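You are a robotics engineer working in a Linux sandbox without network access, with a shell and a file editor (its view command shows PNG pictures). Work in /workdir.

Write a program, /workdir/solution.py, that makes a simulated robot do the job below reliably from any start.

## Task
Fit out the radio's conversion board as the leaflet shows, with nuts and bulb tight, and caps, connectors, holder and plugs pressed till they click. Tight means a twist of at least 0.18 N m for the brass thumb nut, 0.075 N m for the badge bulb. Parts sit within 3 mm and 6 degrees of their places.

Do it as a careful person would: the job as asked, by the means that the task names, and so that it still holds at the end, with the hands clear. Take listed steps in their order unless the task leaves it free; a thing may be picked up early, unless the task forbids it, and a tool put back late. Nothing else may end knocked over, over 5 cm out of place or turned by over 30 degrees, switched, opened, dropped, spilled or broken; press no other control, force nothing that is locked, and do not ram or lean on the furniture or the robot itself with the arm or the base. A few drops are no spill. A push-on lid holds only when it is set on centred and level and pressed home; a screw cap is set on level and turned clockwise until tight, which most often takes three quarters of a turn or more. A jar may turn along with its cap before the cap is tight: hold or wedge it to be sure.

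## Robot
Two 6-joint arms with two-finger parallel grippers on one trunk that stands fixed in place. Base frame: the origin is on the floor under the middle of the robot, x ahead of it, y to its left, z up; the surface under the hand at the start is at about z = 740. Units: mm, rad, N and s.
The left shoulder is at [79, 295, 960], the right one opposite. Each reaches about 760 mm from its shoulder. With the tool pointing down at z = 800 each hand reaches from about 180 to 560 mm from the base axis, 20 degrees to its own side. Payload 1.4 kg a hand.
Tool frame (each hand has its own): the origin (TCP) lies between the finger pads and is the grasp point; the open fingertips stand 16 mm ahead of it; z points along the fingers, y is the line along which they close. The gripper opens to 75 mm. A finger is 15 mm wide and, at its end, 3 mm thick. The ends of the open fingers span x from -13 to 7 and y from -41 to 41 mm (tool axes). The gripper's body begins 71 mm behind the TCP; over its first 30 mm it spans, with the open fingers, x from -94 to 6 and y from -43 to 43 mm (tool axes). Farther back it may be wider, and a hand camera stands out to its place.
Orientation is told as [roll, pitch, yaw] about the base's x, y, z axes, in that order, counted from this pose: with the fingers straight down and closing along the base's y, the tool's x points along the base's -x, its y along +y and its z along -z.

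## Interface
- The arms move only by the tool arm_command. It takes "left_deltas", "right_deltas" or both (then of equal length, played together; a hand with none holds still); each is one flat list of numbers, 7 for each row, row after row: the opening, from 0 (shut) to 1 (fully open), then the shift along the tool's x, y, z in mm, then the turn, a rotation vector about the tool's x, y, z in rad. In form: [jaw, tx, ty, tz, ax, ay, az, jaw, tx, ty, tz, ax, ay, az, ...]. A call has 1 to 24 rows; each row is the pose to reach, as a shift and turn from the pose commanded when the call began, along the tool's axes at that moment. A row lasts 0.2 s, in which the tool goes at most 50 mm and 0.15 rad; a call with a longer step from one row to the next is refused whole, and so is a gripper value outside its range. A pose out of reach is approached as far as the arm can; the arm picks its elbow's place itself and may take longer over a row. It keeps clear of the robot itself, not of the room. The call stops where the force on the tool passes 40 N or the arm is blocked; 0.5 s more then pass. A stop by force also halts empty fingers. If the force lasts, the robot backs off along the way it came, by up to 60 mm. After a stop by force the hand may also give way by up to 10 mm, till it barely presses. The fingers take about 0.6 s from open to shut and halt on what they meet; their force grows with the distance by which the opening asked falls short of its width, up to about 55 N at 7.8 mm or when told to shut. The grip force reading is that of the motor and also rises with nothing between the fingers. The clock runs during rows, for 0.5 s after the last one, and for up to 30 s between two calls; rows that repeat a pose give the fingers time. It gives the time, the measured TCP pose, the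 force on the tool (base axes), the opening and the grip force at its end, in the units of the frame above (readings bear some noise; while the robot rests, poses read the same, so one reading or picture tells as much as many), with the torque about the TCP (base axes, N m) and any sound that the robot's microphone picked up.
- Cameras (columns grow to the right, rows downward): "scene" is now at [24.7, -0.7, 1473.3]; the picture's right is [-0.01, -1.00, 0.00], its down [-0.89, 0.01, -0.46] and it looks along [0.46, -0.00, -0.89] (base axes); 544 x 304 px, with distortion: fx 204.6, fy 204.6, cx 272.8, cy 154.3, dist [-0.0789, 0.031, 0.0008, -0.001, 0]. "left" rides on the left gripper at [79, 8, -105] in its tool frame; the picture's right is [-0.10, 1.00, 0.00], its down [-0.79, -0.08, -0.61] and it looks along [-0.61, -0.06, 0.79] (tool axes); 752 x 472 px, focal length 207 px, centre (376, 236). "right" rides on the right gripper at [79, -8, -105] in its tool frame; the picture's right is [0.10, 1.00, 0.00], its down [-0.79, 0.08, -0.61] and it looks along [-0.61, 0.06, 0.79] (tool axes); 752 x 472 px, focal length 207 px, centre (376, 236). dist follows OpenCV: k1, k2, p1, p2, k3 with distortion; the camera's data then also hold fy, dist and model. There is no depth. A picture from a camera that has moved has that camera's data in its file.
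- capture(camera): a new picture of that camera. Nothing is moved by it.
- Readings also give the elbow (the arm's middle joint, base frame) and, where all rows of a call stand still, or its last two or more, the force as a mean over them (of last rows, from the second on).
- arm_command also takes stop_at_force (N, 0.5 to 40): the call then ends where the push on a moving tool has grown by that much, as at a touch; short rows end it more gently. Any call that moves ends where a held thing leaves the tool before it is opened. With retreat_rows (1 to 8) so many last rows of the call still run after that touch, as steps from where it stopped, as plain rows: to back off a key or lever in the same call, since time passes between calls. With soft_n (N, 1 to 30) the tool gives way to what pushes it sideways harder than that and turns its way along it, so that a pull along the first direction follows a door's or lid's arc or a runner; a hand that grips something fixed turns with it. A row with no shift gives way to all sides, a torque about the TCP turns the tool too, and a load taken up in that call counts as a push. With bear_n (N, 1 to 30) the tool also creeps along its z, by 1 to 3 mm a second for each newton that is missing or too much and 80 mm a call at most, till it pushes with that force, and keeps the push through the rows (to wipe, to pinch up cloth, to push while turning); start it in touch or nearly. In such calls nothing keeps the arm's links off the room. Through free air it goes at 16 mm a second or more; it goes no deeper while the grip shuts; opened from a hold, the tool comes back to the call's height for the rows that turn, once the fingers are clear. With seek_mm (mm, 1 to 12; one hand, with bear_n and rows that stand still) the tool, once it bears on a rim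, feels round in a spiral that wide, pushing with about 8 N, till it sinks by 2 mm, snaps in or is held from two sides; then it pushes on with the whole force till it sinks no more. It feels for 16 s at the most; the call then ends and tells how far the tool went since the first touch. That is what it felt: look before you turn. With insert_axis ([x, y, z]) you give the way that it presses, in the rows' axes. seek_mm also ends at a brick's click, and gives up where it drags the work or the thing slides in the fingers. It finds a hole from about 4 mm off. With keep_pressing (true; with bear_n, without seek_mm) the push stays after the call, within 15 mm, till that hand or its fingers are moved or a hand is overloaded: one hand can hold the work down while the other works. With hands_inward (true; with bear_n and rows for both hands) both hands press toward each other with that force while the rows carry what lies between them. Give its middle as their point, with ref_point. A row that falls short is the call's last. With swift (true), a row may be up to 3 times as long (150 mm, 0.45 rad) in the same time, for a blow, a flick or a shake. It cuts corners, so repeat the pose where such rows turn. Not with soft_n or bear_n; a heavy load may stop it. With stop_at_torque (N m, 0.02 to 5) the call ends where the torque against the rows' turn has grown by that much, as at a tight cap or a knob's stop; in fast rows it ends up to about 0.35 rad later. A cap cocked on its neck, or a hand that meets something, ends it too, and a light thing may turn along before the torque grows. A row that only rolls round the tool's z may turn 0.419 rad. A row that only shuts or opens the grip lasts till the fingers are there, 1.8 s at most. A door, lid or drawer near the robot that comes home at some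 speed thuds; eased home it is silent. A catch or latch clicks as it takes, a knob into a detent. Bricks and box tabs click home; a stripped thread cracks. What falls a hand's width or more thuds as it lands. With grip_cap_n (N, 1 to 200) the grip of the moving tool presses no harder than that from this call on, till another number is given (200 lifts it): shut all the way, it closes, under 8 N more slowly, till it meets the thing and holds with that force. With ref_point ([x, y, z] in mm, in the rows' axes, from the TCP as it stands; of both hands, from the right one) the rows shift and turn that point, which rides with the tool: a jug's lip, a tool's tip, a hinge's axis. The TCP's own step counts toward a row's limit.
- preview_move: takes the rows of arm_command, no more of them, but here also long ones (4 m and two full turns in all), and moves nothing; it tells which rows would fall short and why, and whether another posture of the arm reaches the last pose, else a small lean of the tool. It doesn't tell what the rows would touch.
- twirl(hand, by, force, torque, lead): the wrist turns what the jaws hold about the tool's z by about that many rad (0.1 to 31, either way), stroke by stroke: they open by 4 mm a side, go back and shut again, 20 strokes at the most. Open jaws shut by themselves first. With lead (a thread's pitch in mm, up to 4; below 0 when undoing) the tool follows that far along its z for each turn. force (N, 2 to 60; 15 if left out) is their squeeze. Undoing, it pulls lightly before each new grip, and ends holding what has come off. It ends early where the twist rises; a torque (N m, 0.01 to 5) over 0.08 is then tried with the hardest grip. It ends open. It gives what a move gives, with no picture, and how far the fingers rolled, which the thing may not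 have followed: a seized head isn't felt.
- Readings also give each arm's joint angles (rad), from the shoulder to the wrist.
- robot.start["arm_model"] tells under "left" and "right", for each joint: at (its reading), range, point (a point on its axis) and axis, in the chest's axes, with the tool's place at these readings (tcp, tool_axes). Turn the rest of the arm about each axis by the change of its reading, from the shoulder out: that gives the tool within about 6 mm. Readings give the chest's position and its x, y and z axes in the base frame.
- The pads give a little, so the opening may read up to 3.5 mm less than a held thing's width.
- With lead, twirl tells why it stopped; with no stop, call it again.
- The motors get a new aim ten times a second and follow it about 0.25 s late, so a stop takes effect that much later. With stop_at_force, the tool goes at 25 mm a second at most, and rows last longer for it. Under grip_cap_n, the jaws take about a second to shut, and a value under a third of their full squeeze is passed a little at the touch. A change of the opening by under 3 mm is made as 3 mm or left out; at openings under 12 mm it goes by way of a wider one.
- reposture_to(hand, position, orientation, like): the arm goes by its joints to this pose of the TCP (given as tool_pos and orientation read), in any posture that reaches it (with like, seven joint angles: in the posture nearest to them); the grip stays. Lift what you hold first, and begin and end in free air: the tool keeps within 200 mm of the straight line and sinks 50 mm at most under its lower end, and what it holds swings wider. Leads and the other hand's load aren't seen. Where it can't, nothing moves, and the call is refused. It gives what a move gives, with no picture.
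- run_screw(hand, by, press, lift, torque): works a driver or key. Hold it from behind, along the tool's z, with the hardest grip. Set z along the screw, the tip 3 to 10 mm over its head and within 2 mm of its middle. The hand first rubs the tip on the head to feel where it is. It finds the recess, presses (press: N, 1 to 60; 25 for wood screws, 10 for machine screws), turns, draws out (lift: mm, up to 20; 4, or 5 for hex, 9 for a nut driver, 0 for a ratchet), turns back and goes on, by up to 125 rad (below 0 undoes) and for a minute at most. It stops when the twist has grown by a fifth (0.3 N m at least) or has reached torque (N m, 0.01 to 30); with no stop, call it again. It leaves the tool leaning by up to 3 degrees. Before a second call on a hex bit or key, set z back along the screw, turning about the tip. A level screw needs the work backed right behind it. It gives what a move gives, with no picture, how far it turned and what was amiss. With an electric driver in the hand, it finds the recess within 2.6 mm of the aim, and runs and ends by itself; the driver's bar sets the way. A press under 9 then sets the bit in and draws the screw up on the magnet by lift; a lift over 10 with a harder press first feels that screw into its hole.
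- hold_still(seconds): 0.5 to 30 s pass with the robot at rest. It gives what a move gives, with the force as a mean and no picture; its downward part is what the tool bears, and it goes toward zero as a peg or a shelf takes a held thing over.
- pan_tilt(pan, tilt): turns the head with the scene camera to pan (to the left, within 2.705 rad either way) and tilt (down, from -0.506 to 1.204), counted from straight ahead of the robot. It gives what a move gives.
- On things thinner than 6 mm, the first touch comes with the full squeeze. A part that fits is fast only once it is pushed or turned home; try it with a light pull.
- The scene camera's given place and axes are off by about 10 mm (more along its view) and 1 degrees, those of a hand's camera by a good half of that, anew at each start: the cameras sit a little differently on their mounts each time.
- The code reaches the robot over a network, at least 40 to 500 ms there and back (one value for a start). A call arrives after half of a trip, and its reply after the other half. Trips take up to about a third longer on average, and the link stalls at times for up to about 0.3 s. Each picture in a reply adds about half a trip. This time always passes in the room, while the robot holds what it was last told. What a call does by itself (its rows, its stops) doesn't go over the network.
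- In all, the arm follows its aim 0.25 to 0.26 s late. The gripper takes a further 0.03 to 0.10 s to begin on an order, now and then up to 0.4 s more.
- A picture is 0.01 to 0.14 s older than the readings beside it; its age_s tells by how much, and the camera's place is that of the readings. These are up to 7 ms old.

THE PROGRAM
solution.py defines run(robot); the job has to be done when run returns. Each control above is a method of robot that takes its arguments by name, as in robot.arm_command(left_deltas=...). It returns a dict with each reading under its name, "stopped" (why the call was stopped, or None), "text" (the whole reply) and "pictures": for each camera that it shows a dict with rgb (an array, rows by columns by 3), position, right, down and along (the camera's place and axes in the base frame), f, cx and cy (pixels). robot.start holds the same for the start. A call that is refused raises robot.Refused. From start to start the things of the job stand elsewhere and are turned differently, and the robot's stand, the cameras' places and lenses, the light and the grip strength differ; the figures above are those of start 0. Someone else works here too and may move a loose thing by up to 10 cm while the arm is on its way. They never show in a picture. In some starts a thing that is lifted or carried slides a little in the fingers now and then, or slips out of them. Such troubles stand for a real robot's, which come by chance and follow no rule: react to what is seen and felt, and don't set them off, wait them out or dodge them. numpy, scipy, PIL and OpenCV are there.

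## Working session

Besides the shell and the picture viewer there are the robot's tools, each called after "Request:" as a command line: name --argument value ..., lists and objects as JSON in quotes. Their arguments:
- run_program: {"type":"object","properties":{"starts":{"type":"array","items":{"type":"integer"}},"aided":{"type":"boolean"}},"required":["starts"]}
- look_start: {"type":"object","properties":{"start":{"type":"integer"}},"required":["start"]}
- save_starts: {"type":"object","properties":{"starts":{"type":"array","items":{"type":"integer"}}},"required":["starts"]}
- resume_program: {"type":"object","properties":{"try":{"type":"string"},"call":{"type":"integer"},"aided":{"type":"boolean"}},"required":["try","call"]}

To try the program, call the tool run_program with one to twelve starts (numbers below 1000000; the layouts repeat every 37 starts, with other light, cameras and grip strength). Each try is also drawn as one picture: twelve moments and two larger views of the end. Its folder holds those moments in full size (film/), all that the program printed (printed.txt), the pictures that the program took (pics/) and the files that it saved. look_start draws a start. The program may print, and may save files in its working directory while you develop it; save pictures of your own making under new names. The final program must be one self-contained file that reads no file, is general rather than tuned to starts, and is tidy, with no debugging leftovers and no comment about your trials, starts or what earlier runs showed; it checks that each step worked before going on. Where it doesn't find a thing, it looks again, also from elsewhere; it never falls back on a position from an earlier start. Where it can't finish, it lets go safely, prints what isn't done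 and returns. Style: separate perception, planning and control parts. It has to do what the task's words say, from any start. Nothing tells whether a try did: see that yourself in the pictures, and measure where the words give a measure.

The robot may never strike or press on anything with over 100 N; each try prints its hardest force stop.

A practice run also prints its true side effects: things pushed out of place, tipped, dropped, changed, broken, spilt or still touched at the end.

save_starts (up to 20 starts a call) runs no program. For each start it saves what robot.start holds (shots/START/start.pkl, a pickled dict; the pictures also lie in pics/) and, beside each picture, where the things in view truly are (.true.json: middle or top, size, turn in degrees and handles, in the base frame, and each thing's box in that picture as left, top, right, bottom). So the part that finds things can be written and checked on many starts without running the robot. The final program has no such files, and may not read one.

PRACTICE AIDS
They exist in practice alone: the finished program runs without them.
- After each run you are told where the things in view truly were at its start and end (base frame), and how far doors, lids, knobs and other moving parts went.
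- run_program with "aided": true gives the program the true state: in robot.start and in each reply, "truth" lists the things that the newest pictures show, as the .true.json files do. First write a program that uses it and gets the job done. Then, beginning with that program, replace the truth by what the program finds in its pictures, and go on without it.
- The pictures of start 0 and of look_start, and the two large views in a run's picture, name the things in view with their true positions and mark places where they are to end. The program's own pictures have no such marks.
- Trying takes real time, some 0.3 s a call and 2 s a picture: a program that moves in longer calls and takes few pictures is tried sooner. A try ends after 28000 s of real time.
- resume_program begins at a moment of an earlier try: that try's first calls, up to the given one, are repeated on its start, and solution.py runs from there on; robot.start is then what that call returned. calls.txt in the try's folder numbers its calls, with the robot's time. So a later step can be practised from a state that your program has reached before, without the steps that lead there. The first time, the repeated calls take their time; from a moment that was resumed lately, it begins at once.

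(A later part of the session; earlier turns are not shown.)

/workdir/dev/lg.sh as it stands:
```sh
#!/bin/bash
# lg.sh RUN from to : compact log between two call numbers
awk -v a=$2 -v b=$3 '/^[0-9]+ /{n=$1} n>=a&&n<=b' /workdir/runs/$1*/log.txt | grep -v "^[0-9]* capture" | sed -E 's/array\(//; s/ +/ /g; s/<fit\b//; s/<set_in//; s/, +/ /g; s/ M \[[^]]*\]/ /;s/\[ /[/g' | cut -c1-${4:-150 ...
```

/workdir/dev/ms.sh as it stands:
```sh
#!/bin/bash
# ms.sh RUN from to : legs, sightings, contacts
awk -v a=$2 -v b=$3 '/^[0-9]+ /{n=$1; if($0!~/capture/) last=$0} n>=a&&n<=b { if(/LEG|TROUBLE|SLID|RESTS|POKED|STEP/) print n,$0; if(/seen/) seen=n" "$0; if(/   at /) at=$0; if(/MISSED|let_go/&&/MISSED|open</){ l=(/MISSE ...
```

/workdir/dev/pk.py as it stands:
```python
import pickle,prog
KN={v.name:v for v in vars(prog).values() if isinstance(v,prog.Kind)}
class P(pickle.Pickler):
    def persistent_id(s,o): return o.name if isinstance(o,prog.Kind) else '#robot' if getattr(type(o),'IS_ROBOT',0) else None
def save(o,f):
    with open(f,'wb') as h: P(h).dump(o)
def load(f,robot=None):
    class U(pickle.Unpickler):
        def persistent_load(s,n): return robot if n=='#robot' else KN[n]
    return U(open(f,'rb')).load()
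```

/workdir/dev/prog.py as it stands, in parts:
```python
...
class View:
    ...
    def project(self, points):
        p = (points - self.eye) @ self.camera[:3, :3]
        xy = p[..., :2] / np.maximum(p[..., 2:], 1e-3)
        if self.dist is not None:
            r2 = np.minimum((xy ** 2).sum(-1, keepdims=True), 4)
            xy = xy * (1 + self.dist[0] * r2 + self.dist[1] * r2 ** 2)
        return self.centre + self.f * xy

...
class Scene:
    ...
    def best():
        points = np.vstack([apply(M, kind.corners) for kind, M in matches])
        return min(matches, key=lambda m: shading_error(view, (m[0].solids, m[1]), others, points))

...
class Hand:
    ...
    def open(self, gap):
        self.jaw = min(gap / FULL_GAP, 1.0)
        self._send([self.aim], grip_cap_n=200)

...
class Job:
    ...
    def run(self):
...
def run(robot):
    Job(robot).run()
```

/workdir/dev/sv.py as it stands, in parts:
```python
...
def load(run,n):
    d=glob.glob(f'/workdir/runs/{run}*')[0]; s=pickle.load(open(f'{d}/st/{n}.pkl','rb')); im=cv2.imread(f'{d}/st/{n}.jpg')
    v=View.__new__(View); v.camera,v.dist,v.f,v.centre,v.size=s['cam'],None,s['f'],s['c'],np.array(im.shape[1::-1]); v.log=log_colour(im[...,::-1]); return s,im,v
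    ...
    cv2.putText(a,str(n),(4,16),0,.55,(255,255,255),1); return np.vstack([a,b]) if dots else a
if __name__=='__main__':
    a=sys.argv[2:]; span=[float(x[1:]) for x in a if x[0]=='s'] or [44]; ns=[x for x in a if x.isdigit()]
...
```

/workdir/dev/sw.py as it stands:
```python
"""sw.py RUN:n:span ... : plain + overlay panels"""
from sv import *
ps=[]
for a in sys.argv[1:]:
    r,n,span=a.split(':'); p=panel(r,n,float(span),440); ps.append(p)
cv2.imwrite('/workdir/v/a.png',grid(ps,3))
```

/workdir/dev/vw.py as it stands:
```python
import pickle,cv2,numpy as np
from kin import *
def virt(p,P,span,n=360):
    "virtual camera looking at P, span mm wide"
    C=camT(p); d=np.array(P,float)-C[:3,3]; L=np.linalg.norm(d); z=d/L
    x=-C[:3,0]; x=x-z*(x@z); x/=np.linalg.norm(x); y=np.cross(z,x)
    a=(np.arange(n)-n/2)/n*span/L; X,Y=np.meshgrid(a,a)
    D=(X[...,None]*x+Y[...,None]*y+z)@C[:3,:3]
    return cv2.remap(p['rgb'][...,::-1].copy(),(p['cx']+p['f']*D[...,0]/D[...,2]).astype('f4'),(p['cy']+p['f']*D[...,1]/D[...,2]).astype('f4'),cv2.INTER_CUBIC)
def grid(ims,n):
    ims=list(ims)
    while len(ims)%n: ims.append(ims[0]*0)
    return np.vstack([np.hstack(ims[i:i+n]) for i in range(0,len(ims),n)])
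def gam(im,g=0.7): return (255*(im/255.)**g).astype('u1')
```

View /workdir/v/a.png

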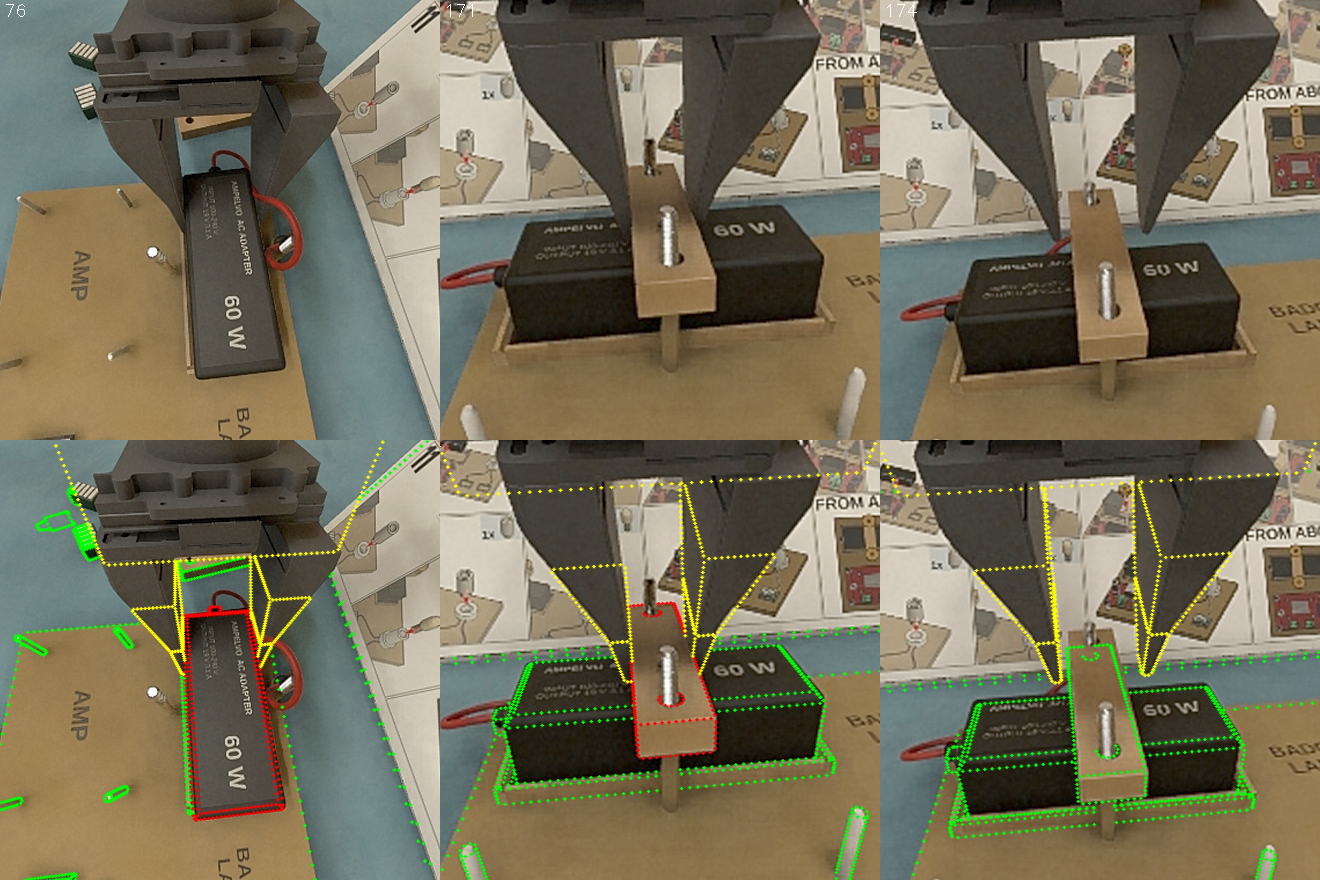

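```bash
cd /workdir; ls runs/031_start5/film | tr '\n' ' '; cat > dev/q4.py <<'E'
"""plan views (top-down) of a picture: q4.py RUN:n ..."""
from sv import *
def top(run,n,z=745,x=(230,830),y=(-160,620),c=1.8):
    s,im,v=load(run,n); X,Y=np.meshgrid(np.arange(x[1],x[0],-c),np.arange(y[1],y[0],-c),indexing='ij'); P=np.dstack([X,Y,0*X+z]); uv=v.project(P).astype('f4')
    a=gam(cv2.remap(im,uv[...,0]-.5,uv[...,1]-.5,cv2.INTER_LINEAR),.8); cv2.putText(a,f'{run[-7:]}:{n}',(4,16),0,.5,(255,255,255),1); return a
if __name__=='__main__': cv2.imwrite('/workdir/v/a.png',grid([top(*a.split(':')) for a in sys.argv[1:]],3))
E
cd dev; python3 - <<'E'
import glob,pickle,numpy as np,subprocess
out=[]
for s in (1,2,3,5,6,7,8,9,14,15,17,4):
    d=f'/workdir/runs/031_start{s}'; best=None
    for n in range(5,24):
        try: st=pickle.load(open(f'{d}/st/{n}.pkl','rb'))
        except: continue
        e=st['cam'][:3,3]; a=st['cam'][:3,2]; p=e+a*(745-e[2])/a[2]; sc=np.linalg.norm(p[:2]-(570,340))
        if best is None or sc<best[0]: best=sc,n
    out.append(f'031_start{s}/:{best[1]}')
subprocess.run(['python3','q4.py']+out)
E
```

```text
00_0s.png 01_14s.png 02_35s.png 03_58s.png 04_76s.png 05_96s.png 06_113s.png 07_139s.png 08_164s.png 09_195s.png 10_229s.png 11_268s.png Traceback (most recent call last):
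  File "/workdir/dev/q4.py", line 6, in <module>
    if __name__=='__main__': cv2.imwrite('/workdir/v/a.png',grid([top(*a.split(':')) for a in sys.argv[1:]],3))
                                                                  ~~~^^^^^^^^^^^^^^^
  File "/workdir/dev/q4.py", line 4, in top
    s,im,v=load(run,n); X,Y=np.meshgrid(np.arange(x[1],x[0],-c),np.arange(y[1],y[0],-c),indexing='ij'); P=np.dstack([X,Y,0*X+z]); uv=v.project(P).astype('f4')
           ~~~~^^^^^^^
  File "/workdir/dev/sv.py", line 7, in load
    d=glob.glob(f'/workdir/runs/{run}*')[0]; s=pickle.load(open(f'{d}/st/{n}.pkl','rb')); im=cv2.imread(f'{d}/st/{n}.jpg')
                                                           ~~~~^^^^^^^^^^^^^^^^^^^^^^^^
NotADirectoryError: [Errno 20] Not a directory: '/workdir/runs/031_start1/log.txt/st/16.pkl'
```

View /workdir/v/a.png

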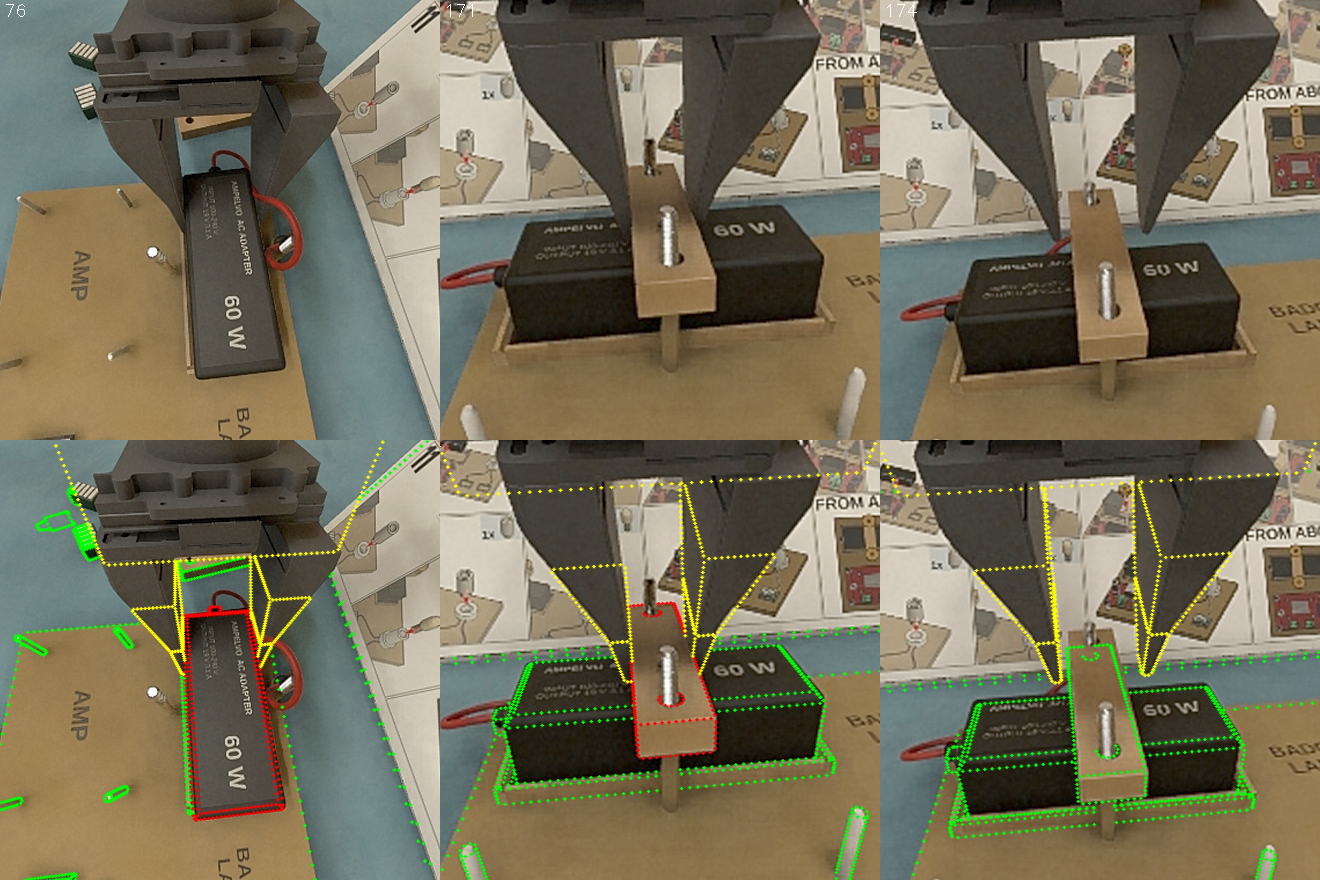

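```bash
cd /workdir/dev; sed -i "s|d=glob.glob(f'/workdir/runs/{run}\*')\[0\]|d=min(glob.glob(f'/workdir/runs/{run}*'),key=len)|" sv.py; sed -i 's|/workdir/runs/$1\*/log.txt|$(ls -d /workdir/runs/$1* \| awk "{print length,\\$0}" \| sort -n \| head -1 \| cut -d" " -f2)/log.txt|' lg.sh ms.sh; ./lg.sh 031_start1 31 32 60; sed -i 's/,3))$/,4))/; s/c=1.8/c=2.0/' q4.py; python3 - <<'E'
import glob,pickle,numpy as np,subprocess
out=[]
for s in (1,2,3,5,6,7,8,9,14,15,17,4):
    d=f'/workdir/runs/031_start{s}'; best=None
    for n in range(5,24):
        try: st=pickle.load(open(f'{d}/st/{n}.pkl','rb'))
        except: continue
        e=st['cam'][:3,3]; a=st['cam'][:3,2]; p=e+a*(745-e[2])/a[2]; sc=np.linalg.norm(p[:2]-(500,340))
        if best is None or sc<best[0]: best=sc,n
    out.append(f'031_start{s}:{best[1]}')
print(subprocess.run(['python3','q4.py']+out).returncode)
E
```

```text
31 74s r park<travel<pick 22 [262. -472.5 1000.1] F [0.6 0.4
32 78s l travel<pick<fetch 15 [562.1 252.7 791.9] F [-7.1 0.
0
```

View /workdir/v/a.png

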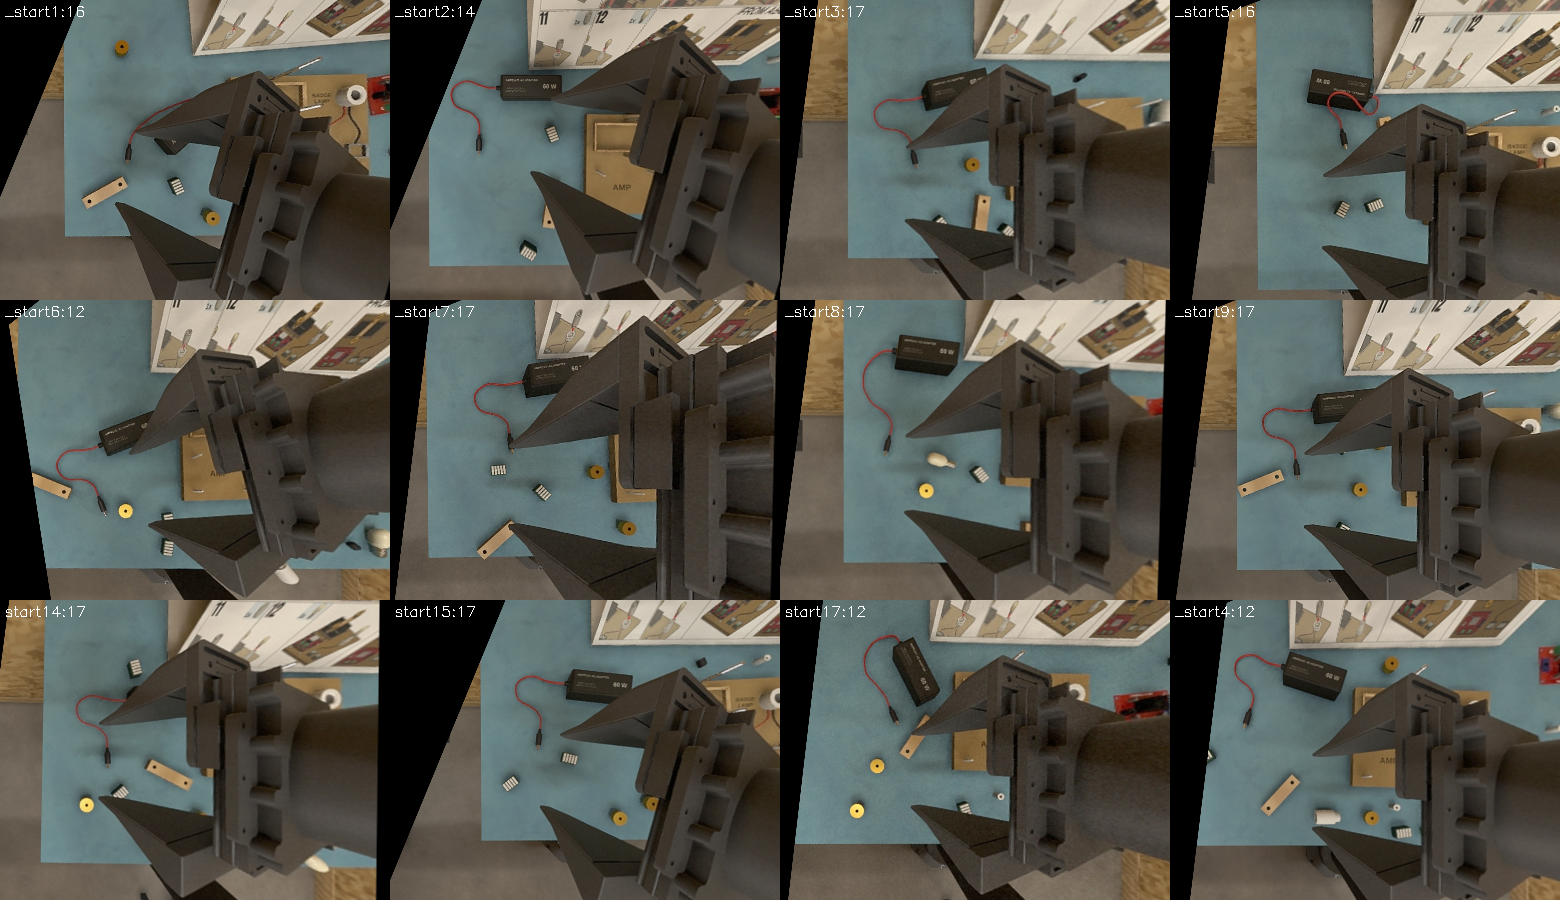

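```bash
cd /workdir; dev/lg.sh 031_start17 52 68 130 | grep -v -E "SLID|^ at"; dev/lg.sh 031_start1 194 198 130 | grep -v -E "SLID|^ at"; cd dev; python3 sw.py 031_start17:68:230 031_start1:61:230 031_start1:198:230 && echo ok
```

```text
 fit power supply 278 0.77 3 [-2.7 0.2 1.5 0.2 -0.3 -0.2]
 LEG power supply [439. 530. 756.] left yaw -0 tilt 0 -> yaw 89 tilt -0 final lean 0.26 width 43 
53 104s l travel<pick<fetch 9 [460.4 534.3 801.8] F [-1. 0.6 1. ]  gap 56.7 0.0
 fit board 776 0.82 1 [-0.1 -0.2 -0.9 -0. 0.3 -0. ]
 fit power supply 286 0.80 8 [2.2 -0.5 1. 0. -0.6 -0.2]
55 106s l glide<pick<fetch 3 [462.2 532.4 784.1] F [-8. -3.6 1.3]  gap 56.7 0.1
56 108s l glide<pick<fetch 3 [459.4 533.9 767. ] F [-0.3 0.4 0.3]  gap 56.7 0.1
 fit board 617 0.84 1 [0.1 0.2 0.6 0. -0. -0.1]
 fit power supply 286 0.69 3 [0.2 0.2 0.6 0.1 -0.1 -0.1]
58 110s l settle<pick<fetch 4 [462.1 535.1 769.8] F [2.5 1.6 0.7]  gap 56.7 0.1
59 111s l settle<pick<fetch 4 [460.7 534.3 768.4] F [-3.4 -2.5 0.3]  gap 56.7 0.1
60 112s l close<pick<fetch 2 [462.2 534.9 767.3] F [2.94 1.41 0.16]  gap 42.7 52.8
61 114s l glide<rise<pick 3 [463. 535.6 786.9] F [1.1 0. -4. ]  gap 42.7 52.9
 fit power supply 274 0.74 8 [1.7 0.1 1. 0.1 -0.5 -0.1]
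63 118s l travel<come_over 17 [641.7 213.2 863.7] F [-4.6 0.5 -1.5]  gap 42.7 53.1
 fit board 581 0.73 13 [3.5 -1.6 0.5 0. -0.4 0.2]
 fit power supply 228 0.71 1 [0.1 0.2 -0.3 -0.2 0.1 0.1]
65 120s l glide<come_over 5 [643.1 215.8 805.5] F [6.3 -0.8 -3. ]  gap 42.7 52.9
 fit board 447 0.54 3 [-0.8 -1.1 0.6 0. 0. -0.1]
 fit power supply 228 0.68 0 [0.1 0.2 -0.3 -0.1 0. 0.1]
 fit power supply 233 0.76 4 [-0.2 0.4 0.2 -1.2 0. -0.5]
 seen [0. -0.8 19.1 14.5 -1.1 -0.2] slid [-1.7 -2.1 0.4] sd [0.2 0.6] TRUE-err [2.9 -0.8 -0.5] tilt 15 (15) dyaw 0
67 122s l glide 3 [644.1 213. 800.1] F [-8.4 1.8 -2.7]  gap 42.7 53.3
 fit board 481 0.44 1 [-0.4 -0.2 -0.5 0. 0. -0. ]
 fit board 480 0.42 1 [-0.5 -0.2 -0.6 0.1 -0. -0. ]
 fit board 537 0.12 5 [-0.6 31.6 -1. -0. 0. 1.2]
 TROUBLE the board is not where it was
 fit board 456 0.60 4 [1.3 -0.1 -0. 0. -0. 0.3]
 fit power supply 220 0.58 1 [-0.2 -0.2 0.6 0.2 0.2 0.2]
 fit power supply 223 0.64 3 [-0.1 -0.3 0.4 0.8 0.4 0.3]
 fit power supply 223 0.66 2 [0. -0.4 0.3 1.1 0.3 0.4]
195 394s l glide<come_over 5 [618.9 126.8 804.1] F [0.9 0.1 -0.4]  gap 42.8 57.1
 fit board 379 0.46 3 [-0.9 -1.3 -0.7 0. 0.1 -0. ]
 fit power supply 223 0.68 1 [0. -0. -0. 0. 0.2 0.1]
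 fit power supply 223 0.68 1 [0. -0. -0.1 0.1 0.2 0.1]
 fit power supply 223 0.68 0 [0. -0. -0.1 0.2 0.2 0.1]
 seen [-3.4 2.1 25.5 15.1 0.8 0.2] slid [-0.8 1.1 -2.8] sd [0.2 0.4] TRUE-err [1.5 -0.3 -2. ] tilt 15 (15) dyaw -1
197 396s l glide 4 [617.8 123.3 792.9] F [-9.2 1.6 -1.4]  gap 42.8 57.4
 fit board 383 0.39 1 [-0.2 -0.6 0.2 -0.1 0. 0. ]
 fit board 385 0.36 1 [-0.2 -0.6 -0. -0.1 0.1 0.1]
 fit board 461 0.15 0 [-0.7 20.8 -0.2 0. 0. 1.4]
 TROUBLE the board is not where it was
ok
```

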